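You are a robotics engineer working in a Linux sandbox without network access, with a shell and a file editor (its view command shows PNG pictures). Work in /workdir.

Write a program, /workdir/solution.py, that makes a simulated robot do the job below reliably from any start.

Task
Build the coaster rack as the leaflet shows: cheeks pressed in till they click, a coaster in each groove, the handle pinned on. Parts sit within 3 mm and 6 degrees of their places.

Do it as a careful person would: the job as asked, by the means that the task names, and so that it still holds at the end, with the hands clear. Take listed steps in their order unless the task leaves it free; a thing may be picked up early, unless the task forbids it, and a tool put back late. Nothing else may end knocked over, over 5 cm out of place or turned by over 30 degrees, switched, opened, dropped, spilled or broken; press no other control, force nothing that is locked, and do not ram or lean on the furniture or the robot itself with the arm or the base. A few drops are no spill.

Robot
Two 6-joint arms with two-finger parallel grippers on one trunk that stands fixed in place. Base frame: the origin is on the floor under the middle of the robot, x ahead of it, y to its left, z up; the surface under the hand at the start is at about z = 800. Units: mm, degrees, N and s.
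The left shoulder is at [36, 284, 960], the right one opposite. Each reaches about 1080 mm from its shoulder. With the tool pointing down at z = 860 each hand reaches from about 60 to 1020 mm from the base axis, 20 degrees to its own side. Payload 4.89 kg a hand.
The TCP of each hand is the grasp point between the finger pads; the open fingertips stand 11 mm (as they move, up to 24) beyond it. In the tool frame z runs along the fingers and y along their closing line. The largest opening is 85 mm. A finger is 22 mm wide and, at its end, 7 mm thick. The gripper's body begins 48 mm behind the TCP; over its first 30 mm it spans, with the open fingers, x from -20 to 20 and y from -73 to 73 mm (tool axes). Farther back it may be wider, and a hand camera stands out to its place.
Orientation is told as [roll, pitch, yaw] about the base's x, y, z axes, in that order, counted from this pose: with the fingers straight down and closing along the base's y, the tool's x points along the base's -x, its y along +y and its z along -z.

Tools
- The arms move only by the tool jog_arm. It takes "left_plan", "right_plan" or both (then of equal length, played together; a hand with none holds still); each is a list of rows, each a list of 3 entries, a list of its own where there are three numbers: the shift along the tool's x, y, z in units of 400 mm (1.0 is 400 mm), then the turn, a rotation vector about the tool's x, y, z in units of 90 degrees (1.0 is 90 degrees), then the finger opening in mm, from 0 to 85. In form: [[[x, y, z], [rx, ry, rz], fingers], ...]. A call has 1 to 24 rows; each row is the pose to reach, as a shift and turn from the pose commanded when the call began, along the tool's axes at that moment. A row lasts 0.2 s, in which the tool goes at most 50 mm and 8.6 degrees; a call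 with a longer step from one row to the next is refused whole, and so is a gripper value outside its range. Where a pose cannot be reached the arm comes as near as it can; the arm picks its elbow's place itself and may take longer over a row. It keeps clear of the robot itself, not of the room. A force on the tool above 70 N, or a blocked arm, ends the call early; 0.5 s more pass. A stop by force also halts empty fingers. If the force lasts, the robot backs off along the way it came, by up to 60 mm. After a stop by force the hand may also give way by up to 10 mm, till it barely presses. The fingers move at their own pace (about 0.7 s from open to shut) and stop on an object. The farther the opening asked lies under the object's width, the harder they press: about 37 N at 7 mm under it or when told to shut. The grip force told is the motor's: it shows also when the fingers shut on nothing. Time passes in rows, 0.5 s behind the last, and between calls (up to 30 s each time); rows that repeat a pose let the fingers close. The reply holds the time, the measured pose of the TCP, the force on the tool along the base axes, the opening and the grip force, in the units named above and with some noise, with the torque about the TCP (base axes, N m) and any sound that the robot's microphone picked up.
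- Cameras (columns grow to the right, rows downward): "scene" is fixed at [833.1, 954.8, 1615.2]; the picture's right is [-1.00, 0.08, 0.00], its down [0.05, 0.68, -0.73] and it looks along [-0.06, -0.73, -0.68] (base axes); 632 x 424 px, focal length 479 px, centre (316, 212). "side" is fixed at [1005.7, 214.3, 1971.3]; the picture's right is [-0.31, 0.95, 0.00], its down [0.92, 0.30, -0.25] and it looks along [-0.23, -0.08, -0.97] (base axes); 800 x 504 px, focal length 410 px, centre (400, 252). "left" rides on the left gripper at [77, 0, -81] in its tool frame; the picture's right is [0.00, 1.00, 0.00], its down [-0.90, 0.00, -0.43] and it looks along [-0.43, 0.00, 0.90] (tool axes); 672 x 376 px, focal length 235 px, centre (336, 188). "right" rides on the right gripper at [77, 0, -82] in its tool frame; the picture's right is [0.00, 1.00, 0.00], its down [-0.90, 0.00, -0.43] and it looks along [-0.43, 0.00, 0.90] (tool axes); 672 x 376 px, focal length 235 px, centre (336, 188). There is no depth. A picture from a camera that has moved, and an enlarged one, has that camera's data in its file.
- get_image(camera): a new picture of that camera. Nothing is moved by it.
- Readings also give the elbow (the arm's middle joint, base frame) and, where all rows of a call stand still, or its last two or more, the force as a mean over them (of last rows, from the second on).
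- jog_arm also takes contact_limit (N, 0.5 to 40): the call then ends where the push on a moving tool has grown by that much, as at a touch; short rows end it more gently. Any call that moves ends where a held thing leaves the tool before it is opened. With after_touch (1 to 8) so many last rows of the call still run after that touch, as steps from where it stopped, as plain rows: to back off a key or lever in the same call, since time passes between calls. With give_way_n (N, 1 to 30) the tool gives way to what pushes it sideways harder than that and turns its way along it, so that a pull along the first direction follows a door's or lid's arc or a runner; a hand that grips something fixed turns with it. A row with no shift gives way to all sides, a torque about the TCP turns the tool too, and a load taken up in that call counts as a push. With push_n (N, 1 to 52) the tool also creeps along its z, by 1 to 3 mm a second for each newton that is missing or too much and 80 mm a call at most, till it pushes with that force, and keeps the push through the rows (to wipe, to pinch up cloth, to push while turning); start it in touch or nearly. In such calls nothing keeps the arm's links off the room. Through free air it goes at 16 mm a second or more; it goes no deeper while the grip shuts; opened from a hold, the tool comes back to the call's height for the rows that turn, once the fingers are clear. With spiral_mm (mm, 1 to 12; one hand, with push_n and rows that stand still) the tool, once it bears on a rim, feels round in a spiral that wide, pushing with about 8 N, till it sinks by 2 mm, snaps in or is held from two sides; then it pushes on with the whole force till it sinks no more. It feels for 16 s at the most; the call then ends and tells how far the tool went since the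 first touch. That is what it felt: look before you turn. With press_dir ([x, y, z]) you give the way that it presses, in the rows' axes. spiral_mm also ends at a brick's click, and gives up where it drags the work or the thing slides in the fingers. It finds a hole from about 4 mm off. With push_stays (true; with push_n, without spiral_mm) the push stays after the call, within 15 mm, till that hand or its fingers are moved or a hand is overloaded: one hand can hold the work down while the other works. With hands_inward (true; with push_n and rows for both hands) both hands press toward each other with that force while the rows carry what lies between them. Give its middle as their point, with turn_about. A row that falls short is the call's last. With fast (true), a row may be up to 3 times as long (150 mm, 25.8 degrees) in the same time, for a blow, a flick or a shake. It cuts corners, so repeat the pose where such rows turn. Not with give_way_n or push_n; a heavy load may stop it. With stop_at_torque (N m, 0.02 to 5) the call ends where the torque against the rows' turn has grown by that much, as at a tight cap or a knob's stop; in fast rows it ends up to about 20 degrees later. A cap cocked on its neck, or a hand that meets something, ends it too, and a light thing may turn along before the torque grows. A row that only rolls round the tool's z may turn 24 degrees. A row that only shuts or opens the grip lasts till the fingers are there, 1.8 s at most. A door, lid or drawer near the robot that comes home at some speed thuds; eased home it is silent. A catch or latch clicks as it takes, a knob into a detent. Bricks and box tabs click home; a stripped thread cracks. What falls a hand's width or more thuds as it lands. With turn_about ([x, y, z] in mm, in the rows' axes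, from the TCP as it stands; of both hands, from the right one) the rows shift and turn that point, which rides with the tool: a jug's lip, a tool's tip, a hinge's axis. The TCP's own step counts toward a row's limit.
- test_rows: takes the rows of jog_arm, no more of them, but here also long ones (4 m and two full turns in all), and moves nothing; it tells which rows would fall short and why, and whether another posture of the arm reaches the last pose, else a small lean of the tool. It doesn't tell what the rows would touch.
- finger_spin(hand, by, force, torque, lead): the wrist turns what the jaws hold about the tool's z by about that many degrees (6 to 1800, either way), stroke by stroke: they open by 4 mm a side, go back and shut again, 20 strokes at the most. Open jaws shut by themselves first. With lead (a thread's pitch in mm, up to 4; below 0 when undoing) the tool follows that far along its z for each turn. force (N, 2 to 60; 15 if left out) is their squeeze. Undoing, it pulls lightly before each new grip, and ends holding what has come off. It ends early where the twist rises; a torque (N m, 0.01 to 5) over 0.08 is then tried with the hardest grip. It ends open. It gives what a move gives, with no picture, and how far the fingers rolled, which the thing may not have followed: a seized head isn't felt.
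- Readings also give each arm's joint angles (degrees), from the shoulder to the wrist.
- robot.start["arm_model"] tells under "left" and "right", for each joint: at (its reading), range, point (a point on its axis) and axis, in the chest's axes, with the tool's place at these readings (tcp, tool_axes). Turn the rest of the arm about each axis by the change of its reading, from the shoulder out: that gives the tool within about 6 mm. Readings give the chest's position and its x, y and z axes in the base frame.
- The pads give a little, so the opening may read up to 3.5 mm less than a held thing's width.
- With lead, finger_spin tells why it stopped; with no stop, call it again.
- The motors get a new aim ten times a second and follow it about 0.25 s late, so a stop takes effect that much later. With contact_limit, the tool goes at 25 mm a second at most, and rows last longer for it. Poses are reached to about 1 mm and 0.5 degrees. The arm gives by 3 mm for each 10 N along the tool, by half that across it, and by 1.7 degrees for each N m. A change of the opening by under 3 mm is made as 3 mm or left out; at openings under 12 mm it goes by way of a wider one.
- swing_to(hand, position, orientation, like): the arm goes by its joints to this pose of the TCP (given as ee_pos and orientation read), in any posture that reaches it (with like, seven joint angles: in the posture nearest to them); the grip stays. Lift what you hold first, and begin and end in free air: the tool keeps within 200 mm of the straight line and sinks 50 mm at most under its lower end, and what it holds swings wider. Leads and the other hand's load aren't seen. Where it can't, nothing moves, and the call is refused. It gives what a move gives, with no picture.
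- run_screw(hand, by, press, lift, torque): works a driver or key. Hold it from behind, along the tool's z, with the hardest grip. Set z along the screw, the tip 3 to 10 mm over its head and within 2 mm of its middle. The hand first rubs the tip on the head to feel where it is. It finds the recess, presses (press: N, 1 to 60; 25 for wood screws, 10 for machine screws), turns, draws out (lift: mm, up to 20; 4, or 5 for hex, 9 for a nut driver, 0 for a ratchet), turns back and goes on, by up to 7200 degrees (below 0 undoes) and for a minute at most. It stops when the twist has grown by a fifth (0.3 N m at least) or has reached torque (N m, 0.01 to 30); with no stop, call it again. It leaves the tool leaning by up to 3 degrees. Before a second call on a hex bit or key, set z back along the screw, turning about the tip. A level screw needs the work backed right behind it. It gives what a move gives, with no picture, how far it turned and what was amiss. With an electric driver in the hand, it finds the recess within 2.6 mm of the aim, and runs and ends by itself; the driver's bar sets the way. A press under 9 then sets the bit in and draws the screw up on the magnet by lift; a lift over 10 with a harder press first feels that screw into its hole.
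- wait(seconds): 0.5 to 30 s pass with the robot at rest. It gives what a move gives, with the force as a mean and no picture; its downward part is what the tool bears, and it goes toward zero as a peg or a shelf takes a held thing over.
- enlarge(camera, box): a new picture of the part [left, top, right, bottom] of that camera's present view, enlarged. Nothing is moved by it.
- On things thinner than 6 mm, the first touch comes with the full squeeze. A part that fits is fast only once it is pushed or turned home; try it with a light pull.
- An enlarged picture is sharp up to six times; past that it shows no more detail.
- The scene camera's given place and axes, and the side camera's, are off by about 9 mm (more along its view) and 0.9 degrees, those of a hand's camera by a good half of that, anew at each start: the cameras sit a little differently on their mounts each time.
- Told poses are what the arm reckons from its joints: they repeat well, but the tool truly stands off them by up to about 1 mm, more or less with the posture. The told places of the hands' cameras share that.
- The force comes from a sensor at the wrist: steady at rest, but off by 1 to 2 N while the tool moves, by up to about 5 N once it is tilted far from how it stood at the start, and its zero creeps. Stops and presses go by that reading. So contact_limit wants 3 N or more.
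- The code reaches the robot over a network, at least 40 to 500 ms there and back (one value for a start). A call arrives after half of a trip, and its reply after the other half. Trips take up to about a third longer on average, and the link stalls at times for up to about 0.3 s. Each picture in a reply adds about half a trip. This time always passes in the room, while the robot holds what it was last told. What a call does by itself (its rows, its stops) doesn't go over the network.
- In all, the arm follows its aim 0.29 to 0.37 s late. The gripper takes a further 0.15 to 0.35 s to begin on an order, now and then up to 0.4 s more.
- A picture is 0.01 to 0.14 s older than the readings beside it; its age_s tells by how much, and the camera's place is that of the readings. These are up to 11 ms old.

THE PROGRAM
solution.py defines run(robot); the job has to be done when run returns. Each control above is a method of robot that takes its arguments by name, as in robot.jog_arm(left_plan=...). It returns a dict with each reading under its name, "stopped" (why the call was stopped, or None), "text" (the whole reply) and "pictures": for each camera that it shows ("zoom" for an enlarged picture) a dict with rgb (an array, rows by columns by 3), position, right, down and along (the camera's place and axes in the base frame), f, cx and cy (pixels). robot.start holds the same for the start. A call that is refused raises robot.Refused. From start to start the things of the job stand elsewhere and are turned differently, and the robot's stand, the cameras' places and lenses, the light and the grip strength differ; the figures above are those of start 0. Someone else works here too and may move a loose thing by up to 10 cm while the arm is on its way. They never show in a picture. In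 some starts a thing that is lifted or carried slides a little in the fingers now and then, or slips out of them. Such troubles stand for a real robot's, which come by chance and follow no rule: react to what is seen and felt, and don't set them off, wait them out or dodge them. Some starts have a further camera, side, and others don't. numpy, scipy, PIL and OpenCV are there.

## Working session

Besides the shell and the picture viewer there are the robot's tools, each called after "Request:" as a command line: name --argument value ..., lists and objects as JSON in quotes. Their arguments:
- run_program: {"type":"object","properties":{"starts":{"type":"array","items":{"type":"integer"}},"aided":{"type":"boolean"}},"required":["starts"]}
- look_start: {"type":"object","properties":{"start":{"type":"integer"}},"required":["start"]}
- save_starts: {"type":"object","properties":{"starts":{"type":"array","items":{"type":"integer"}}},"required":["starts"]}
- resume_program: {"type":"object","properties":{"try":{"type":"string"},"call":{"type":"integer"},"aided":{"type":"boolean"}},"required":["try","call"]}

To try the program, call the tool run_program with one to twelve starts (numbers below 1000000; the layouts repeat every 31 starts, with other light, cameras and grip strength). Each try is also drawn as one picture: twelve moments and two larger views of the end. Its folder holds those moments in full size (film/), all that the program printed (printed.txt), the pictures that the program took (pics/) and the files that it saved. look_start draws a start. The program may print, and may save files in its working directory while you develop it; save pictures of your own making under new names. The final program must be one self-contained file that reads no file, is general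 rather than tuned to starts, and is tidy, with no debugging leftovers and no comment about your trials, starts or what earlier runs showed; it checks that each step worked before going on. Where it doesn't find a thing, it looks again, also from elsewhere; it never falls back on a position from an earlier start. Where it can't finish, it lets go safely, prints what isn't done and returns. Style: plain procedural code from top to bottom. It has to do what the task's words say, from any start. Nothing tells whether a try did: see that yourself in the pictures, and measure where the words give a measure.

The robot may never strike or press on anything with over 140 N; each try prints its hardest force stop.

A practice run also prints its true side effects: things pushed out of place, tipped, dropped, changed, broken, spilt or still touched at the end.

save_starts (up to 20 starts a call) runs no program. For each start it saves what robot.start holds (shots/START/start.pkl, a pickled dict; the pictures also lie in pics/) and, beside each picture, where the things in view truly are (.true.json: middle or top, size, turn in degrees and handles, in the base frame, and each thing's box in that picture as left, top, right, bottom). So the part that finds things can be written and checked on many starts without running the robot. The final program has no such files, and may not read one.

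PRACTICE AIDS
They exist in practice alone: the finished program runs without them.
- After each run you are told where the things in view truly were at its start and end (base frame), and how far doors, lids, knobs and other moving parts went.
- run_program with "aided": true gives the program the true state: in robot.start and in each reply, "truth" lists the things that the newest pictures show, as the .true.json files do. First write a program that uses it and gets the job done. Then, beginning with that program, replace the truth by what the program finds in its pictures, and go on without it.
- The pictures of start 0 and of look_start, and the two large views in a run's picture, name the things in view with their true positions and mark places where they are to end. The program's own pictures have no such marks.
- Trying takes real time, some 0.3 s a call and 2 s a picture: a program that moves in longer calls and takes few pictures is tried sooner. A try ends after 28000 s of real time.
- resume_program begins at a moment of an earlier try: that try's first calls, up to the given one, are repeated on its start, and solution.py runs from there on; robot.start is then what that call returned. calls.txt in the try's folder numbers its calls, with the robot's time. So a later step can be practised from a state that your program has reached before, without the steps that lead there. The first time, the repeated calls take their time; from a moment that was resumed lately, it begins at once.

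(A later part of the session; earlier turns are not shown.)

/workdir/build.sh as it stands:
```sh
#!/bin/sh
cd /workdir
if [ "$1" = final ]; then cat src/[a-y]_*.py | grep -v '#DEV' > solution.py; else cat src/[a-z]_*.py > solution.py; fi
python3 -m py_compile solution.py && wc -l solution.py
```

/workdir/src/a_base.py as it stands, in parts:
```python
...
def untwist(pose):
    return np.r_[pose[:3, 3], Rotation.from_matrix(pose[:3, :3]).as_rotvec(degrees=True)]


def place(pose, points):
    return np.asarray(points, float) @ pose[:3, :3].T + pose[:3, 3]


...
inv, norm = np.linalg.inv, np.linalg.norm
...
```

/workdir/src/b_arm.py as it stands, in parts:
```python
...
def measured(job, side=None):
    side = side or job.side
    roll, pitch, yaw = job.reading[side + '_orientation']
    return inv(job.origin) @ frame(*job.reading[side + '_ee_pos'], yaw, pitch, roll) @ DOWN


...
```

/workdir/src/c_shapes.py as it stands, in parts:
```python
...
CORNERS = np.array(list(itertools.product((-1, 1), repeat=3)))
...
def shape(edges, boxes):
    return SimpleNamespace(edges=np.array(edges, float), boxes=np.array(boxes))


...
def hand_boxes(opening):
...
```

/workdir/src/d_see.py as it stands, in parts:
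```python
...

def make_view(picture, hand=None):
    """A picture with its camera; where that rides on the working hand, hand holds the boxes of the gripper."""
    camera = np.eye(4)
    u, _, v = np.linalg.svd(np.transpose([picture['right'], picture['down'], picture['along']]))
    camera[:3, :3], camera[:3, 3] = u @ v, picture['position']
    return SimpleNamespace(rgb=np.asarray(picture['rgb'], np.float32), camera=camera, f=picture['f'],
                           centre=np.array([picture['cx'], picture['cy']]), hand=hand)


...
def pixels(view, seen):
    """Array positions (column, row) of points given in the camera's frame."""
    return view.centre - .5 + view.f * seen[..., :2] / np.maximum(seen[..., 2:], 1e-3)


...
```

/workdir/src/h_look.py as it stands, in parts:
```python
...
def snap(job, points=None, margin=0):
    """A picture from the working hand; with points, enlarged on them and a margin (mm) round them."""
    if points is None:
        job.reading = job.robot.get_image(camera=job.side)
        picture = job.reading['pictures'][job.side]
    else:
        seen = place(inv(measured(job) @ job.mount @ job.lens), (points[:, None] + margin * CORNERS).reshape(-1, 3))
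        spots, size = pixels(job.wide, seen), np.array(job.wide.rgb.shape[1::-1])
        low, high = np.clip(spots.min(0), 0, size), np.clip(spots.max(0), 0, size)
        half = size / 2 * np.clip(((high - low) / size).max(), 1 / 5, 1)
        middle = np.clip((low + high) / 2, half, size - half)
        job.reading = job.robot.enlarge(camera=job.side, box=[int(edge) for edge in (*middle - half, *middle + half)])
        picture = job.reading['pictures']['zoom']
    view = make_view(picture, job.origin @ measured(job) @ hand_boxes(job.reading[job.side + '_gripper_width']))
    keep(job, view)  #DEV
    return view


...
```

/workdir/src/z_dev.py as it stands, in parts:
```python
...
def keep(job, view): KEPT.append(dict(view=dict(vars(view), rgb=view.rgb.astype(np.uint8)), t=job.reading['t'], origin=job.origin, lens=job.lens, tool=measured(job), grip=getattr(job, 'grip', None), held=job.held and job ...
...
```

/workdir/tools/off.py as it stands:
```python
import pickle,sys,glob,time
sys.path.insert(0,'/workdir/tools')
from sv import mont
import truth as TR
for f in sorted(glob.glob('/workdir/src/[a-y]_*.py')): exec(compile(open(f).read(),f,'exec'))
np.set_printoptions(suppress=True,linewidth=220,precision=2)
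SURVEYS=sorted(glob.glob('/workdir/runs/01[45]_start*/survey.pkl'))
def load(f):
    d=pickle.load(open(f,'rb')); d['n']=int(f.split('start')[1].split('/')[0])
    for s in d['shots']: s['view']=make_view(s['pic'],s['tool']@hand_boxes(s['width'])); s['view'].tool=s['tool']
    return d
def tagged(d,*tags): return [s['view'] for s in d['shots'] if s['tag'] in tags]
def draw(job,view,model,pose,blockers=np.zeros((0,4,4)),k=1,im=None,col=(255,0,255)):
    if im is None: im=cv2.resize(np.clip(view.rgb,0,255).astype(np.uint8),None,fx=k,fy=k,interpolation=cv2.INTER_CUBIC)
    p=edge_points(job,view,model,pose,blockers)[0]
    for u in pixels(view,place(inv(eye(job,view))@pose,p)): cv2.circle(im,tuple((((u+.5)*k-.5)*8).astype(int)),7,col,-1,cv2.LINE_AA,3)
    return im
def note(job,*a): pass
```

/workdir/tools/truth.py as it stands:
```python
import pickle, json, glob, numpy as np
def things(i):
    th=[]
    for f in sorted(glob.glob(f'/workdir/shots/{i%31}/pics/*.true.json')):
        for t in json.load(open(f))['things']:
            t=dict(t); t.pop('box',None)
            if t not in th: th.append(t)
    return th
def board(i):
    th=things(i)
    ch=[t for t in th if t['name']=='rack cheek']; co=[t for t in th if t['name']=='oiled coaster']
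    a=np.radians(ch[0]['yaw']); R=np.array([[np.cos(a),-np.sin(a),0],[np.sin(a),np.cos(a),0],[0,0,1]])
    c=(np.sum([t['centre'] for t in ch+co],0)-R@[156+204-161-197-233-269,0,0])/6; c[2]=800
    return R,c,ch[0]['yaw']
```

```bash
cd /workdir; cat src/i_carry.py src/j_build.py src/z_dev.py
```

```text
# ---------------------------------------------------------------- carrying

LANE, CLEARANCE = 4, 10


def lane_heights(heights, points, xs, ys):
    """For each place of the grid, the least height at which the points, set there, are over the heights."""
    points = points[np.argsort(points[:, 2])]
    cells, lowest = np.unique(2 * np.round(points[:, :2] / 2).astype(int), axis=0, return_index=True)
    need = np.full((len(ys), len(xs)), -np.inf, np.float32)
    for (i, j), z in zip(cells + np.round([xs[0], ys[0]]).astype(int) - MAP_CORNER, points[lowest, 2].tolist()):
        np.maximum(need, heights[j::LANE, i::LANE][:len(ys), :len(xs)] - z, out=need)
    return need


def cheapest_ways(need, toll, source):
    """The cost of the way from the source to each place of the grid, and the place before it on that way."""
    index = np.arange(need.size).reshape(need.shape)
    pairs = ((index[:, :-1], index[:, 1:]), (index[:-1], index[1:]), (index[:-1, :-1], index[1:, 1:]), (index[:-1, 1:], index[1:, :-1]))
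    a, b = (np.concatenate([pair[end].ravel() for pair in pairs]) for end in (0, 1))
    length = LANE * np.hypot(*np.subtract(np.divmod(a, need.shape[1]), np.divmod(b, need.shape[1])))
    cost = length * (toll.flat[a] + toll.flat[b]) / 2 + 2 * abs(need.flat[a] - need.flat[b])
    return dijkstra(coo_matrix((cost, (a, b)), (need.size,) * 2), False, source, True)


def low_way(job, part, target):
    """Poses that take the held part to the target along the lowest lanes, so that it has not far to fall."""
    kind, start, room = part.kind, job.aim[job.side] @ job.grip, make_room(other_boxes(job, part))
    tools = swing(job, job.aim[job.side], target @ inv(job.grip))
    if tools is None:
        return None
    turns = [shifted(pose, -pose[:3, 3]) for pose in [start] + [tool @ job.grip for tool in tools[0]]]
    if gap(turns[0], turns[-1])[1] < 10:
        turns = [turns[0], turns[-1]]
    angle = sum(gap(a, b)[1] for a, b in zip(turns, turns[1:]))
    body = np.concatenate([kind.cloud, place(inv(job.grip), hand_cloud(kind.width))])
    xs = np.arange(-330 + target[0, 3] % LANE - 2, 400, LANE)
    ys = np.arange(-152 + target[1, 3] % LANE, 152, LANE)
    x, y = np.meshgrid(xs, ys)
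    shoulder = arm_chain(job, np.zeros(7))[1][0]
    stages = []
    for group in (turns[:1], turns, turns[-1:]):
        points = np.concatenate([place(turn, body) for turn in group])
        need, wide = (lane_heights(room[margin], points, xs, ys) for margin in (3, 12))
        wrist = place(group[0] @ inv(job.grip), [0, 0, -242]) - shoulder
        reach = np.hypot(x + wrist[0], y + wrist[1])
        brink = sum(np.maximum(0, over) for over in (-85 - y, y - 110, x - 350, 300 - reach, reach - 860))
        stages.append((need + CLEARANCE, 1 + (need + wide + 2 * points[:, 2].min()) / 20 + brink / 6))
    (first, first_toll), (turning, turning_toll), (last, last_toll) = stages
    ends = [np.hypot(x - pose[0, 3], y - pose[1, 3]).argmin() for pose in (start, target)]
    (there, before), (back, after) = cheapest_ways(first, first_toll, ends[0]), cheapest_ways(last, last_toll, ends[1])
    pivot = np.argmin(there + back + (angle * turning_toll + 4 * turning - 2 * first - 2 * last).ravel())
    out, home = [pivot], [pivot]
    while out[0] != ends[0]:
        out.insert(0, before[out[0]])
    while home[-1] != ends[1]:
        home.append(after[home[-1]])
    cells = out + [pivot] * len(turns) + home
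    heights = maximum_filter1d(np.r_[first.flat[out], turning.flat[[pivot] * len(turns)], last.flat[home]], 7)
    attitudes = turns[:1] * len(out) + turns + turns[-1:] * len(home)
    way = [shifted(turn, (x.flat[cell], y.flat[cell], z)) for turn, cell, z in zip(attitudes, cells, heights)]
    return [lifted(start, heights[0])] + way[2:-2] + [lifted(target, heights[-1]), target]


def carry(job, part, target):
    """Takes the held part to the target, feeling for anything in its way while it is low."""
    way = low_way(job, part, target)
    if way is None:
        return False
    note(job, 'way', part.kind.name, [pose[:3, 3].round().astype(int).tolist() for pose in way[::12] + way[-1:]])  #DEV
    if not jog(job, [way[0] @ inv(job.grip)], step=8, hold=0):
        return False
    low = -part.kind.cloud[:, 2].min() + 60
    for high, poses in itertools.groupby(way[1:], key=lambda pose: pose[2, 3] > low):
        tools = [pose @ inv(job.grip) for pose in poses]
        if not (jog(job, tools, step=20, hold=0) if high else jog(job, tools, step=6, hold=0, contact_limit=6)):
            return False
    return True


def measure_grip(job, part, also=np.zeros((0, 3))):
    """Looks how the part sits in the fingers. Returns the picture and that pose, or None if the part is gone."""
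    kind, pose = part.kind, measured(job) @ job.grip
    view = snap(job, np.concatenate([corners_of(kind, pose), also]), 6)
    if job.reading[job.side + '_gripper_width'] < kind.width - 5:
        part.pose, job.held = resting(kind, make_room(other_boxes(job, part))[0], pose), None
        note(job, 'LOST', kind.name, told(job, part, pose))  #DEV
        return None
    tool = measured(job)
    pads = tool @ frame(z=finger_reach(kind.width) - 6)
    seen, support = fit(job, [view], kind.shape, pose, [1.2, 1, 1.2, .8, 1, .4], (2.5, 2, 1.5, 1, .7), NOTHING, pads)
    note(job, 'grip', kind.name, untwist(inv(pads) @ seen @ inv(pose) @ pads), round(support, 2), told(job, part, seen))  #DEV
    if support < .78:
        depth = bite(kind, job.grip)
        starts = [shifted(pads @ frame(x, pitch=pitch) @ inv(pads) @ pose, -UP * drop) for drop in np.arange(-4, depth, 4)
                  for pitch in (0, -2, 2, -4, 4, -6.5, 6.5, -9, 9, -12, 12, -16, 16) for x in (0, -4, 4)]
        slid, better = best_fit(job, [view], kind.shape, starts, [4, 1, 4, 2, 3, .4], (2.5, 2, 1.5, 1, .7), NOTHING, pads, enough=.85)
        note(job, 'slid?', untwist(inv(pads) @ slid @ inv(pose) @ pads), round(better, 2))  #DEV
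        if better > support + .1:
            seen, job.grip = slid, inv(tool) @ slid
    return view, inv(tool) @ seen


def let_go(job, part):
    """Opens the fingers a little and lifts them off the part."""
    part.pose, part.sure, job.held = measured(job) @ job.grip, False, None
    set_fingers(job, max(part.kind.width, job.reading[job.side + '_gripper_width']) + 4.5)
    jog(job, [shifted(job.aim[job.side], UP * 55)], step=15, free=True)


def free_spot(job, part):
    """A flat place for the held part from which it can be taken properly at its turn; or None."""
    kind, here = part.kind, job.aim[job.side] @ job.grip
    now, later = make_room(other_boxes(job, part)), make_room(other_boxes(job, part, part.step))
    ground, bare = np.maximum(now[12], later[12]), make_room()[0]
    rest = resting(kind, 0 * bare, np.eye(4))
    base = np.array(list(itertools.product(*[np.linspace(-half, half, 7) for half in kind.base], [0])))
    outline, heading = kind.cloud[::5], np.degrees(np.arctan2(here[1, 0], here[0, 0]))
    spots = sorted((np.hypot(x - here[0, 3], y - here[1, 3]) / 80 + np.hypot(x, y + 28) / 200 + abs((yaw - heading + 180) % 360 - 180) / 60,
                    x, y, yaw) for x in range(-270, 351, 10) for y in range(-80, 111, 10) for yaw in range(0, 360, 90))
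    best = np.inf, None
    for cost, x, y, yaw in spots:
        if cost > best[0] - 2:
            break
        top = heights_at(bare, place(frame(x, y, 0, yaw), base)).min()
        pose = frame(x, y, top, yaw) @ rest
        if top > kind.perch or heights_at(ground, place(pose, outline)).max() > top:
            continue
        tool = shifted(pose @ inv(job.grip), UP * 6)
        if crowding(now, place(tool, hand_cloud(kind.width + 8))) < 3 and reachable(job, now, tool):
            plan = plan_hold(job, kind, pose, later, free_goals(job, part), kind.plain)
            if plan and cost + plan.cost < best[0]:
                best = cost + plan.cost, pose
    return best[1]


def put_aside(job, part):
    """Sets the held part down on a free spot; tells whether it got there."""
    pose = free_spot(job, part)
    note(job, 'aside', part.kind.name, None if pose is None else untwist(pose))  #DEV
    if pose is None:
        raise Stuck(f'there is no room to set a {part.kind.name} down')
    if not carry(job, part, shifted(pose, UP * 14)):
        return False
    set_down(job, part, 20)
    part.pose = pose
    return True


def set_down(job, part, depth):
    """Lowers the held part till it bears on something and lets it go."""
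    if not jog(job, [shifted(job.aim[job.side], -UP * depth)], step=2.5, hold=0, contact_limit=4):
        jog(job, [shifted(job.aim[job.side], UP * .8)])
    let_go(job, part)


def free_goals(job, part):
    return [goal for goal in part.goals if not any(other.done and gap(other.pose, goal)[0] < 10 for other in job.parts)]


# ---------------------------------------------------------------- building

def take(job, part, plan):
    """Grips the part as planned, after a last look from just above it; tells whether it is held."""
    kind, part.sure = part.kind, False
    if not travel(job, shifted(plan.tool @ frame(z=-25), UP * 30), plan.opening):
        return False
    view = snap(job, corners_of(kind, part.pose), 10)
    blockers = np.concatenate([FIXTURES, other_boxes(job, part)])
    pose, support = fit(job, [view], kind.shape, part.pose, [1.5, 1.5, .6, .7, .7, 1.5], (3, 2, 1.5, 1, .7), blockers)
    note(job, 'hover', kind.name, untwist(inv(part.pose) @ pose), round(support, 2), told(job, part, pose))  #DEV
    if support < .4:
        return False
    tool, part.pose = pose @ inv(part.pose) @ plan.tool, pose
    jog(job, [tool @ frame(z=-25), tool @ frame(z=-8)], step=5, hold=0, contact_limit=6) and jog(job, [tool], step=2.5, contact_limit=5)
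    short = gap(measured(job), tool)[0]
    if short < max(2, bite(kind, plan.grip) / 3) and -4 < set_fingers(job, 0) - kind.width < 8:
        job.held, job.grip = part, inv(measured(job)) @ tool @ plan.grip
        note(job, 'took', kind.name, job.reading['left_gripper_width'], job.reading['left_grip_force'], untwist(inv(tool) @ measured(job)))  #DEV
        return True
    note(job, 'MISSED', kind.name, short, job.reading['left_gripper_width'])  #DEV
    set_fingers(job, plan.opening)
    jog(job, [tool @ frame(z=-25), shifted(tool @ frame(z=-25), UP * 30)], step=10, free=True)
    return False


def sight_rack(job, view, goal, blockers):
    """The goal as this picture shows the rack to stand."""
    rack = combined([(FOOT, FOOT_HOME)] + [(part.kind.shape, part.goal) for part in job.parts if part.done and part.kind is not COASTER_KIND])
    blockers = [FIXTURES, blockers] + [part.pose @ part.kind.shape.boxes for part in job.parts if part.done and part.kind is COASTER_KIND]
    shift, support = fit(job, [view], rack, np.eye(4), [1, 1, .4, .1, .1, .2], (2.5, 2, 1.5, 1, .7), np.concatenate(blockers), frame(*goal[:3, 3]))
    note(job, 'rack', (shift @ goal - goal)[:3, 3], round(support, 2))  #DEV
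    return shift @ goal if support > .35 else goal


FEELERS = ((0, 0), (1.3, 0), (-1.3, 0), (0, 1.6), (0, -1.6), (2.6, 0), (-2.6, 0), (0, 3.2), (0, -3.2))


def insert(job, part):
    """Feels the held part home, trying a little to the sides where it meets a rim; tells whether it is there."""
    kind, way = part.kind, part.goal[:3, :3] @ part.kind.way
    for feeler in FEELERS:
        looked = measure_grip(job, part, part.goal[None, :3, 3])
        if looked is None:
            return False
        view, grip = looked
        goal = sight_rack(job, view, part.goal, measured(job) @ grip @ kind.shape.boxes)
        if not suits(job, kind, make_room(other_boxes(job, part)), part.goal, job.grip):
            return False
        tool = goal @ frame(*feeler @ kind.sideways) @ inv(grip)
        if not jog(job, [shifted(tool, way * (4 - kind.lead))], step=4, contact_limit=6):
            return False
        note(job, 'lined', untwist(inv(job.aim['left']) @ measured(job)))  #DEV
        jog(job, [shifted(tool, way * 5)], step=2, hold=0, contact_limit=5)
        short = (tool - measured(job))[:3, 3] @ way
        note(job, 'fed', kind.name, feeler, 'short', round(short, 1), untwist(inv(tool) @ measured(job)), job.reading['left_wrist_force'])  #DEV
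        if job.reading[job.side + '_gripper_width'] < kind.width - 5 or short < 6:
            return True
        jog(job, [shifted(tool, -way * kind.lead)], step=6)
    return False


def press(job, depth):
    """Pushes straight down by so much more, and eases off again; tells whether something clicked."""
    start = job.aim[job.side]
    jog(job, [shifted(start, -UP * depth)], step=1)
    jog(job, [shifted(measured(job), UP * .5)], step=4)
    note(job, 'pressed', job.heard, (measured(job) - start)[:3, 3])  #DEV
    return 'snap' in job.heard or 'click' in job.heard


def press_on_top(job, part):
    """Presses a cheek that stands in its mortise with the shut fingers, harder each time, till it clicks."""
    top = part.pose @ frame(z=72 + finger_reach(0))
    top = frame(*top[:3, 3], 90) @ DOWN
    for depth in (9, 13):
        if not part.clicked and travel(job, shifted(top, UP * 25), 0):
            jog(job, [shifted(top, -UP * 6)], step=3, hold=0, contact_limit=5)
            part.clicked = press(job, depth)
    jog(job, [shifted(top, UP * 40)], 26, free=True)
    part.sure = False


def check_placed(job, part):
    """Looks at a part that was just let go at its goal."""
    view = snap(job, corners_of(part.kind, part.goal), 25)
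    goal = sight_rack(job, view, part.goal, part.goal @ part.kind.shape.boxes)
    blockers = np.concatenate([FIXTURES, other_boxes(job, part)])
    pose, support = fit(job, [view], part.kind.shape, goal, [2, 2, .4, .5, .7, .7], (4, 3, 2, 1.5, 1, .7), blockers)
    part.pose, part.sure = part.goal @ inv(goal) @ pose, support > .5
    note(job, 'placed', part.kind.name, untwist(inv(goal) @ pose), round(support, 2), told(job, part, part.pose))  #DEV


def goal_reached(job, part):
    """The free goal that the part sits at, or None."""
    for goal, twin in itertools.product(free_goals(job, part), part.kind.twins):
        distance, angle = gap(part.pose @ twin, goal)
        if distance < 2.3 and angle < 4.5:
            return goal
    return None


def move_aside(job, part):
    """Takes a part that cannot go home as it lies and sets it on a free spot."""
    for _ in range(5):
        if job.held is None:
            if not part.sure:
                locate(job, part)
            plan = plan_hold(job, part.kind, part.pose, make_room(other_boxes(job, part)))
            if plan is None:
                raise Stuck(f'a {part.kind.name} lies where the fingers cannot get at it')
            note(job, 'loose plan', part.kind.name, plan.cost, untwist(inv(plan.grip)), plan.opening)  #DEV
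            if not take(job, part, plan):
                continue
        if put_aside(job, part):
            return
        measure_grip(job, part)
    raise Stuck(f'a {part.kind.name} could not be moved aside')


def clear_the_way(job, step):
    """Moves aside the loose parts that the rack would hem in by that step."""
    for part in job.parts:
        if part.step > 5 and part.pose is not None:
            now, later = make_room(other_boxes(job, part)), make_room(other_boxes(job, part, step))
            plans = plan_hold(job, part.kind, part.pose, later), plan_hold(job, part.kind, part.pose, now)
            cost_later, cost_now = (plan.cost if plan else 99 for plan in plans)
            note(job, 'hemmed?', part.kind.name, step, round(cost_now, 1), round(cost_later, 1))  #DEV
            if cost_later > cost_now + 3:
                move_aside(job, part)


def fit_part(job, part):
    """Brings one part home and makes sure that it sits there."""
    kind, job.heard, moved = part.kind, '', 0
    for _ in range(12):
        if job.held is None:
            if not part.sure:
                locate(job, part)
            part.goal = goal_reached(job, part)
            if part.goal is not None and kind is CHEEK_KIND and not part.clicked:
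                press_on_top(job, part)
                if not part.clicked:
                    raise Stuck('a cheek did not click')
                continue
            if part.goal is not None:
                part.done = True
                return
            plan = plan_hold(job, kind, part.pose, make_room(other_boxes(job, part)), free_goals(job, part))
            note(job, 'plan', kind.name, plan and (round(plan.cost, 1), untwist(inv(plan.grip)), plan.opening, plan.goal[0, 3]))  #DEV
            if plan is None:
                move_aside(job, part)
                continue
            part.goal = plan.goal
            if not take(job, part, plan):
                continue
        if carry(job, part, led_up(kind, part.goal)) and insert(job, part):
            if kind is CHEEK_KIND:
                part.clicked = press(job, 9)
            let_go(job, part)
            check_placed(job, part)
        elif job.held and measure_grip(job, part):
            if bite(kind, job.grip) < kind.bite or not suits(job, kind, make_room(other_boxes(job, part)), part.goal, job.grip):
                move_aside(job, part)
    raise Stuck(f'a {kind.name} would not go home')


BENCH_HEIGHT = 800


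def begin(robot):
    start = robot.start
    job = SimpleNamespace(robot=robot, reading=start, side='left', origin=np.eye(4), lens=np.eye(4), held=None, heard='',
                          arm=start['arm_model']['left'], chest=frame(*start['chest position']), parts=make_parts(),
                          wide=make_view(start['pictures']['left']), opening={'left': 85, 'right': 85})
    job.chest[:3, :3] = np.transpose(start['chest axes'])
    job.aim = {side: measured(job, side) for side in job.opening}
    job.mount = inv(job.aim['left']) @ job.wide.camera
    return job


def run(robot):
    job = begin(robot)
    try:
        jog(job, [lifted(job.aim['right'], 1180), frame(160, -230, 1180) @ DOWN], side='right')
        jog(job, [lifted(job.aim['left'], 1130)], free=True)
        find_kit(job)
        views = calibrate(job)
        for part in job.parts:
            if part.pose is None:
                part.pose = next(iter(spot(job, part, views)), None)
        for part in job.parts:
            if part.step in (0, 2):
                clear_the_way(job, 2 if part.step == 0 else 7)
            fit_part(job, part)
    except (Stuck, robot.Refused) as trouble:
        print(f'Stopped: {trouble}. Not fitted:', ', '.join(part.kind.name for part in job.parts if not part.done))
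        if job.held:
            set_down(job, job.held, 180)
    finally:  #DEV
        dump(job)  #DEV
    jog(job, [lifted(job.aim['left'], 230)])
import pickle  #DEV
np.set_printoptions(suppress=True, linewidth=250, precision=1)  #DEV
LOG = open('log.txt', 'w'); KEPT = []  #DEV
def note(job, *a): print('%6.1f' % job.reading['t'], *[round(float(x), 2) if isinstance(x, (float, np.floating)) else x for x in a], file=LOG, flush=True)  #DEV
def keep(job, view): KEPT.append(dict(view=dict(vars(view), rgb=view.rgb.astype(np.uint8)), t=job.reading['t'], origin=job.origin, lens=job.lens, tool=measured(job), grip=getattr(job, 'grip', None), held=job.held and job.held.step, truth=job.reading.get('truth'), poses=[p.pose for p in job.parts], done=[p.done for p in job.parts], joints=job.reading['left_joint angles']))  #DEV
def dump(job): pickle.dump(KEPT, open('views.pkl', 'wb'))  #DEV
def told(job, part, pose):  #DEV
    c = place(pose, [18 if part.kind is PIN_KIND else 0, 0, 0]); yaw = np.degrees(np.arctan2(pose[1, 0], pose[0, 0])); tilt = np.degrees(np.arccos(min(1, abs(pose[2, :3]).max())))  #DEV
    s = '@%s y%.0f t%.0f' % (c.round(1), yaw, tilt); th = [t for t in job.reading.get('truth') or [] if t['name'].endswith(part.kind.name) and t['name'].startswith(('rack', 'oiled', 'tusk'))]  #DEV
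    if not th: return s  #DEV
    t = min(th, key=lambda t: norm(place(inv(job.origin), t['centre']) - c)); ky = np.degrees(np.arctan2(job.origin[1, 0], job.origin[0, 0]))  #DEV
    return s + ' TRUE d%s y%.0f t%d' % (place(inv(job.origin), t['centre']) - c, (t['yaw'] - ky + 180) % 360 - 180, t['tilt'])  #DEV
```

Request:
run_program --starts '[0,1]' --aided true

```text
start 0: the program crashed; ended at 12 s after 6 calls; force stops 0; side effects: none; picture: runs/018_start0/film.png
truly, at the start (base frame, mm): oiled coaster middle [876.0, 176.0, 859.0], turned -135.0 degrees; oiled coaster middle [851.0, 151.0, 859.0], turned -135.0 degrees; oiled coaster middle [825.0, 125.0, 859.0], turned -135.0 degrees; oiled coaster middle [800.0, 100.0, 859.0], turned -135.0 degrees; tusk pin middle [426.0, -183.0, 813.0], turned -166.0 degrees; tusk pin middle [450.0, -310.0, 807.0], turned 141.0 degrees; rack handle middle [631.0, -222.0, 812.0], turned 56.0 degrees; rack cheek middle [576.0, -124.0, 884.0], turned -135.0 degrees; rack cheek middle [542.0, -158.0, 884.0], turned -135.0 degrees; clamp pad middle [631.0, -326.0, 830.0], slid to -0.0 (shut 0.0, open 30.0); rack foot middle [666.0, 6.0, 819.0], turned -135.0 degrees; rack kit board middle [686.0, -14.0, 811.0], turned -135.0 degrees; press platen middle [783.0, -349.0, 946.0], slid to -0.0 (shut 0.0, open 70.0); clear acrylic offcut middle [382.0, -458.0, 755.0], turned -153.0 degrees; black suction head middle [607.0, -529.0, 885.0], turned -135.0 degrees; short grey plastic strip middle [426.0, -522.0, 808.0], turned -135.0 degrees
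truly, at the end (base frame, mm): oiled coaster middle [876.0, 176.0, 859.0], turned -135.0 degrees; oiled coaster middle [851.0, 151.0, 859.0], turned -135.0 degrees; oiled coaster middle [825.0, 125.0, 859.0], turned -135.0 degrees; oiled coaster middle [800.0, 100.0, 859.0], turned -135.0 degrees; tusk pin middle [426.0, -183.0, 813.0], turned -166.0 degrees; tusk pin middle [450.0, -310.0, 807.0], turned 141.0 degrees; rack handle middle [631.0, -222.0, 812.0], turned 56.0 degrees; rack cheek middle [576.0, -124.0, 884.0], turned -135.0 degrees; rack cheek middle [542.0, -158.0, 884.0], turned -135.0 degrees; rack foot middle [666.0, 6.0, 819.0], turned -135.0 degrees; rack kit board middle [686.0, -14.0, 811.0], turned -135.0 degrees; press platen middle [783.0, -349.0, 946.0], slid to -0.0 (shut 0.0, open 70.0); pine blank middle [933.0, -88.0, 834.0], turned -133.0 degrees; pine blank middle [932.0, -88.0, 822.0], turned -133.0 degrees; pine blank middle [932.0, -88.0, 810.0], turned -135.0 degrees; clamp pad middle [631.0, -326.0, 830.0], slid to -0.0 (shut 0.0, open 30.0)
truly, parts that move: clamp pad slides from 0 (shut) to 30 (open) mm: -0 at the start, -0 to -0 on the way, -0 at the end; press platen slides from 0 (shut) to 70 (open) mm: -0 at the start, -0 to -0 on the way, -0 at the end
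Traceback (most recent call last):
  File "solution.py", line 1254, in run
    find_kit(job)
    ~~~~~~~~^^^^^
  File "solution.py", line 828, in find_kit
    (pose, score), = sweep(job, [snap(job)], KIT_MARKS, np.eye(4), (180, 180), 3, range(-18, 19, 2))
                                 ~~~~^^^^^
  File "solution.py", line 788, in snap
    view = make_view(picture, job.origin @ measured(job) @ hand_boxes(job.reading[job.side + '_gripper_width']))
                                           ~~~~~~~~^^^^^
  File "solution.py", line 62, in measured
    roll, pitch, yaw = job.reading[side + '_orientation']
                       ~~~~~~~~~~~^^^^^^^^^^^^^^^^^^^^^^^
KeyError: 'left_orientation'

start 1: the program crashed; ended at 9 s after 6 calls; force stops 0; side effects: none; picture: runs/018_start1/film.png
truly, at the start (base frame, mm): oiled coaster middle [947.0, 247.0, 859.0], turned -135.0 degrees; oiled coaster middle [921.0, 222.0, 859.0], turned -135.0 degrees; oiled coaster middle [896.0, 196.0, 859.0], turned -135.0 degrees; oiled coaster middle [870.0, 171.0, 859.0], turned -135.0 degrees; tusk pin middle [674.0, -127.0, 816.0], turned -8.0 degrees; tusk pin middle [524.0, -201.0, 807.0], turned 133.0 degrees; rack handle middle [802.0, 11.0, 822.0], turned -135.0 degrees; rack cheek middle [646.0, -54.0, 884.0], turned -135.0 degrees; rack cheek middle [612.0, -88.0, 884.0], turned -135.0 degrees; rack foot middle [737.0, 77.0, 819.0], turned -135.0 degrees; rack kit board middle [757.0, 57.0, 811.0], turned -135.0 degrees; clamp pad middle [702.0, -255.0, 830.0], slid to -0.0 (shut 0.0, open 30.0)
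truly, at the end (base frame, mm): oiled coaster middle [947.0, 247.0, 859.0], turned -135.0 degrees; oiled coaster middle [921.0, 222.0, 859.0], turned -135.0 degrees; oiled coaster middle [896.0, 196.0, 859.0], turned -135.0 degrees; oiled coaster middle [870.0, 171.0, 859.0], turned -135.0 degrees; tusk pin middle [674.0, -127.0, 816.0], turned -8.0 degrees; tusk pin middle [524.0, -201.0, 807.0], turned 133.0 degrees; rack handle middle [802.0, 11.0, 822.0], turned -135.0 degrees; rack cheek middle [646.0, -54.0, 884.0], turned -135.0 degrees; rack cheek middle [612.0, -88.0, 884.0], turned -135.0 degrees; rack foot middle [737.0, 77.0, 819.0], turned -135.0 degrees; rack kit board middle [757.0, 57.0, 811.0], turned -135.0 degrees; press platen middle [854.0, -278.0, 946.0], slid to -0.0 (shut 0.0, open 70.0); pine blank middle [1004.0, -17.0, 834.0], turned -133.0 degrees; pine blank middle [1003.0, -17.0, 822.0], turned -133.0 degrees; pine blank middle [1003.0, -17.0, 810.0], turned -135.0 degrees; clamp pad middle [702.0, -255.0, 830.0], slid to -0.0 (shut 0.0, open 30.0)
truly, parts that move: clamp pad slides from 0 (shut) to 30 (open) mm: -0 at the start, -0 to -0 on the way, -0 at the end; press platen slides from 0 (shut) to 70 (open) mm: -0 at the start, -0 to -0 on the way, -0 at the end
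Traceback (most recent call last):
  File "solution.py", line 1254, in run
    find_kit(job)
    ~~~~~~~~^^^^^
  File "solution.py", line 828, in find_kit
    (pose, score), = sweep(job, [snap(job)], KIT_MARKS, np.eye(4), (180, 180), 3, range(-18, 19, 2))
                                 ~~~~^^^^^
  File "solution.py", line 788, in snap
    view = make_view(picture, job.origin @ measured(job) @ hand_boxes(job.reading[job.side + '_gripper_width']))
                                           ~~~~~~~~^^^^^
  File "solution.py", line 62, in measured
    roll, pitch, yaw = job.reading[side + '_orientation']
                       ~~~~~~~~~~~^^^^^^^^^^^^^^^^^^^^^^^
KeyError: 'left_orientation'
```

```bash
cd /workdir; cat runs/018_start0/log.txt; cat runs/018_start0/calls.txt | cut -c1-200; ls runs/018_start0 runs/018_start0/pics; cat runs/018_start0/pics/*.json | head -60; grep -n "get_image\|enlarge" lib*.py | head
```

```text
   5.6 guesses [(array([ 694.,  -12., -135.]), 0.71), (array([934., 292.,  50.]), 0.29), (array([ 686.,  -20., -135.]), 0.58), (array([990., 284.,  45.]), 0.12)]
1 3.9 s jog_arm
2 5.6 s jog_arm
3 6.1 s get_image
4 7.1 s get_image
5 10.9 s jog_arm
6 11.4 s get_image
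runs/018_start0:
calls.txt
film
film.png
log.txt
pics
printed.txt
solution.py
views.pkl

runs/018_start0/pics:
000_left.json
000_left.png
000_right.json
000_right.png
000_scene.json
000_scene.png
000_side.json
000_side.png
004_scene.json
004_scene.png
005_side.json
005_side.png
007_left.json
007_left.png
{"position": [513.1, 192.5, 1215.7], "right": [0.0005, 1.0, 0.0002], "down": [0.9024, -0.0005, 0.4309], "along": [0.4309, -0.0, -0.9024], "f": 234.8, "cx": 336.0, "cy": 188.0, "age_s": 0.033}{"position": [367.0, -168.2, 1132.7], "right": [-0.001, 1.0, 0.0002], "down": [0.9024, 0.0008, 0.4308], "along": [0.4308, 0.0006, -0.9024], "f": 234.8, "cx": 336.0, "cy": 188.0, "age_s": 0.028}{"position": [833.1, 954.8, 1615.2], "right": [-0.997, 0.0779, 0.0], "down": [0.0531, 0.6798, -0.7314], "along": [-0.057, -0.7292, -0.6819], "f": 478.8, "cx": 316.0, "cy": 212.0, "age_s": 0.035}{"position": [1005.7, 214.3, 1971.3], "right": [-0.3108, 0.9505, 0.0], "down": [0.9212, 0.3012, -0.2463], "along": [-0.2341, -0.0765, -0.9692], "f": 410.2, "cx": 400.0, "cy": 252.0, "age_s": 0.02}{"position": [833.1, 954.8, 1615.2], "right": [-0.997, 0.0779, 0.0], "down": [0.0531, 0.6798, -0.7314], "along": [-0.057, -0.7292, -0.6819], "f": 478.8, "cx": 316.0, "cy": 212.0, "age_s": 0.026}{"position": [1005.7, 214.3, 1971.3], "right": [-0.3108, 0.9505, 0.0], "down": [0.9212, 0.3012, -0.2463], "along": [-0.2341, -0.0765, -0.9692], "f": 410.2, "cx": 400.0, "cy": 252.0, "age_s": 0.034}{"position": [622.4, 32.2, 1227.1], "right": [0.7043, 0.7099, -0.0019], "down": [0.6408, -0.6346, 0.4321], "along": [0.3055, -0.3056, -0.9019], "f": 234.8, "cx": 336.0, "cy": 188.0, "age_s": 0.024}lib0.py:24:    return S.robot.enlarge(camera=cam,box=[int(v) for v in box])['pictures']['zoom']
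lib1.py:34:    return S.robot.enlarge(camera=cam,box=[int(v) for v in box])['pictures']['zoom']
lib2.py:45:    return S.robot.enlarge(camera=cam,box=[int(v) for v in box])['pictures']['zoom']
```

```bash
cd /workdir; python3 - <<'E'
import re
p='src/h_look.py'; s=open(p).read()
old=s[s.index("    if points is None:\n        job.reading = job.robot.get_image"):s.index("    keep(job, view)")]
new='''    if points is None:
        reply = job.robot.get_image(camera=job.side)
    else:
        seen = place(inv(measured(job) @ job.mount @ job.lens), (points[:, None] + margin * CORNERS).reshape(-1, 3))
        spots, size = pixels(job.wide, seen), np.array(job.wide.rgb.shape[1::-1])
        low, high = np.clip(spots.min(0), 0, size), np.clip(spots.max(0), 0, size)
        half = size / 2 * np.clip(((high - low) / size).max(), 1 / 5, 1)
        middle = np.clip((low + high) / 2, half, size - half)
        reply = job.robot.enlarge(camera=job.side, box=[int(edge) for edge in (*middle - half, *middle + half)])
    view = make_view(reply['pictures'][job.side if points is None else 'zoom'])
    view.hand = view.camera @ inv(job.mount) @ hand_boxes(job.reading[job.side + '_gripper_width'])
    job.reading = dict(job.reading, truth=reply.get('truth'), t=reply.get('t', job.reading['t'])); len(KEPT) < 3 and note(job, list(reply), reply['text'][:200])  #DEV
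    d = untwist(inv(measured(job)) @ inv(job.origin) @ view.camera @ inv(job.mount)); (norm(d[:3]) > .35 or norm(d[3:]) > .1) and note(job, 'drift', d.round(2).tolist())  #DEV
'''
s=s.replace(old,new); open(p,'w').write(s)
p='src/d_see.py'; s=open(p).read()
s=s.replace('def make_view(picture, hand=None):\n    """A picture with its camera; where that rides on the working hand, hand holds the boxes of the gripper."""','def make_view(picture):\n    """A picture with its camera; where that rides on the working hand, hand is to hold the boxes of the gripper."""').replace("picture['cy']]), hand=hand)","picture['cy']]), hand=None)")
open(p,'w').write(s)
E
grep -n "make_view" tools/off.py t*.py | head -20; ./build.sh
```

```text
tools/off.py:10:    for s in d['shots']: s['view']=make_view(s['pic'],s['tool']@hand_boxes(s['width'])); s['view'].tool=s['tool']
t3.py:11:    for v in (make_view(d['start']['pictures']['scene']),tagged(d,'over')[1]):
1282 solution.py
```

Request:
run_program --starts '[0]' --aided true

```text
start 0: the program ran to its end; ended at 631 s after 226 calls; force stops 0; side effects: none; picture: runs/019_start0/film.png
truly, at the start (base frame, mm): oiled coaster middle [876.0, 176.0, 859.0], turned -135.0 degrees; oiled coaster middle [851.0, 151.0, 859.0], turned -135.0 degrees; oiled coaster middle [825.0, 125.0, 859.0], turned -135.0 degrees; oiled coaster middle [800.0, 100.0, 859.0], turned -135.0 degrees; tusk pin middle [426.0, -183.0, 813.0], turned -166.0 degrees; tusk pin middle [450.0, -310.0, 807.0], turned 141.0 degrees; rack handle middle [631.0, -222.0, 812.0], turned 56.0 degrees; rack cheek middle [576.0, -124.0, 884.0], turned -135.0 degrees; rack cheek middle [542.0, -158.0, 884.0], turned -135.0 degrees; clamp pad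 middle [631.0, -326.0, 830.0], slid to -0.0 (shut 0.0, open 30.0); rack foot middle [666.0, 6.0, 819.0], turned -135.0 degrees; rack kit board middle [686.0, -14.0, 811.0], turned -135.0 degrees; press platen middle [783.0, -349.0, 946.0], slid to -0.0 (shut 0.0, open 70.0); clear acrylic offcut middle [382.0, -458.0, 755.0], turned -153.0 degrees; black suction head middle [607.0, -529.0, 885.0], turned -135.0 degrees; short grey plastic strip middle [426.0, -522.0, 808.0], turned -135.0 degrees
truly, at the end (base frame, mm): oiled coaster middle [678.0, 15.0, 864.0], turned -135.0 degrees; oiled coaster middle [655.0, -5.0, 864.0], turned -135.0 degrees; oiled coaster middle [698.0, 37.0, 864.0], turned -135.0 degrees; oiled coaster middle [634.0, -27.0, 864.0], turned -135.0 degrees; tusk pin middle [606.0, -55.0, 945.0], turned -135.0 degrees; tusk pin middle [725.0, 65.0, 945.0], turned 45.0 degrees; rack handle middle [666.0, 5.0, 935.0], turned 45.0 degrees; rack cheek middle [721.0, 61.0, 890.0], turned -135.0 degrees; rack cheek middle [610.0, -51.0, 890.0], turned -135.0 degrees; rack foot middle [666.0, 5.0, 819.0], turned -135.0 degrees; rack kit board middle [686.0, -14.0, 811.0], turned -135.0 degrees; pine blank middle [933.0, -88.0, 834.0], turned -133.0 degrees; pine blank middle [932.0, -88.0, 822.0], turned -133.0 degrees; pine blank middle [932.0, -88.0, 810.0], turned -135.0 degrees; blue parts box middle [972.0, -46.0, 822.0], turned -135.0 degrees; pine blank middle [1012.0, -5.0, 834.0], turned -134.0 degrees
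truly, parts that move: clamp pad slides from 0 (shut) to 30 (open) mm: -0 at the start, -0 to -0 on the way, -0 at the end; press platen slides from 0 (shut) to 70 (open) mm: -0 at the start, -0 to -0 on the way, -0 at the end; fittings drawer slides from 0 (shut) to 340 (open) mm: 0 at the start, 0 to 0 on the way, 0 at the end; transfer pusher slides from 0 (shut) to 122 (open) mm: -0 at the start, -0 to -0 on the way, -0 at the end; packing drawer slides from 0 (shut) to 340 (open) mm: 0 at the start, 0 to 0 on the way, 0 at the end
```

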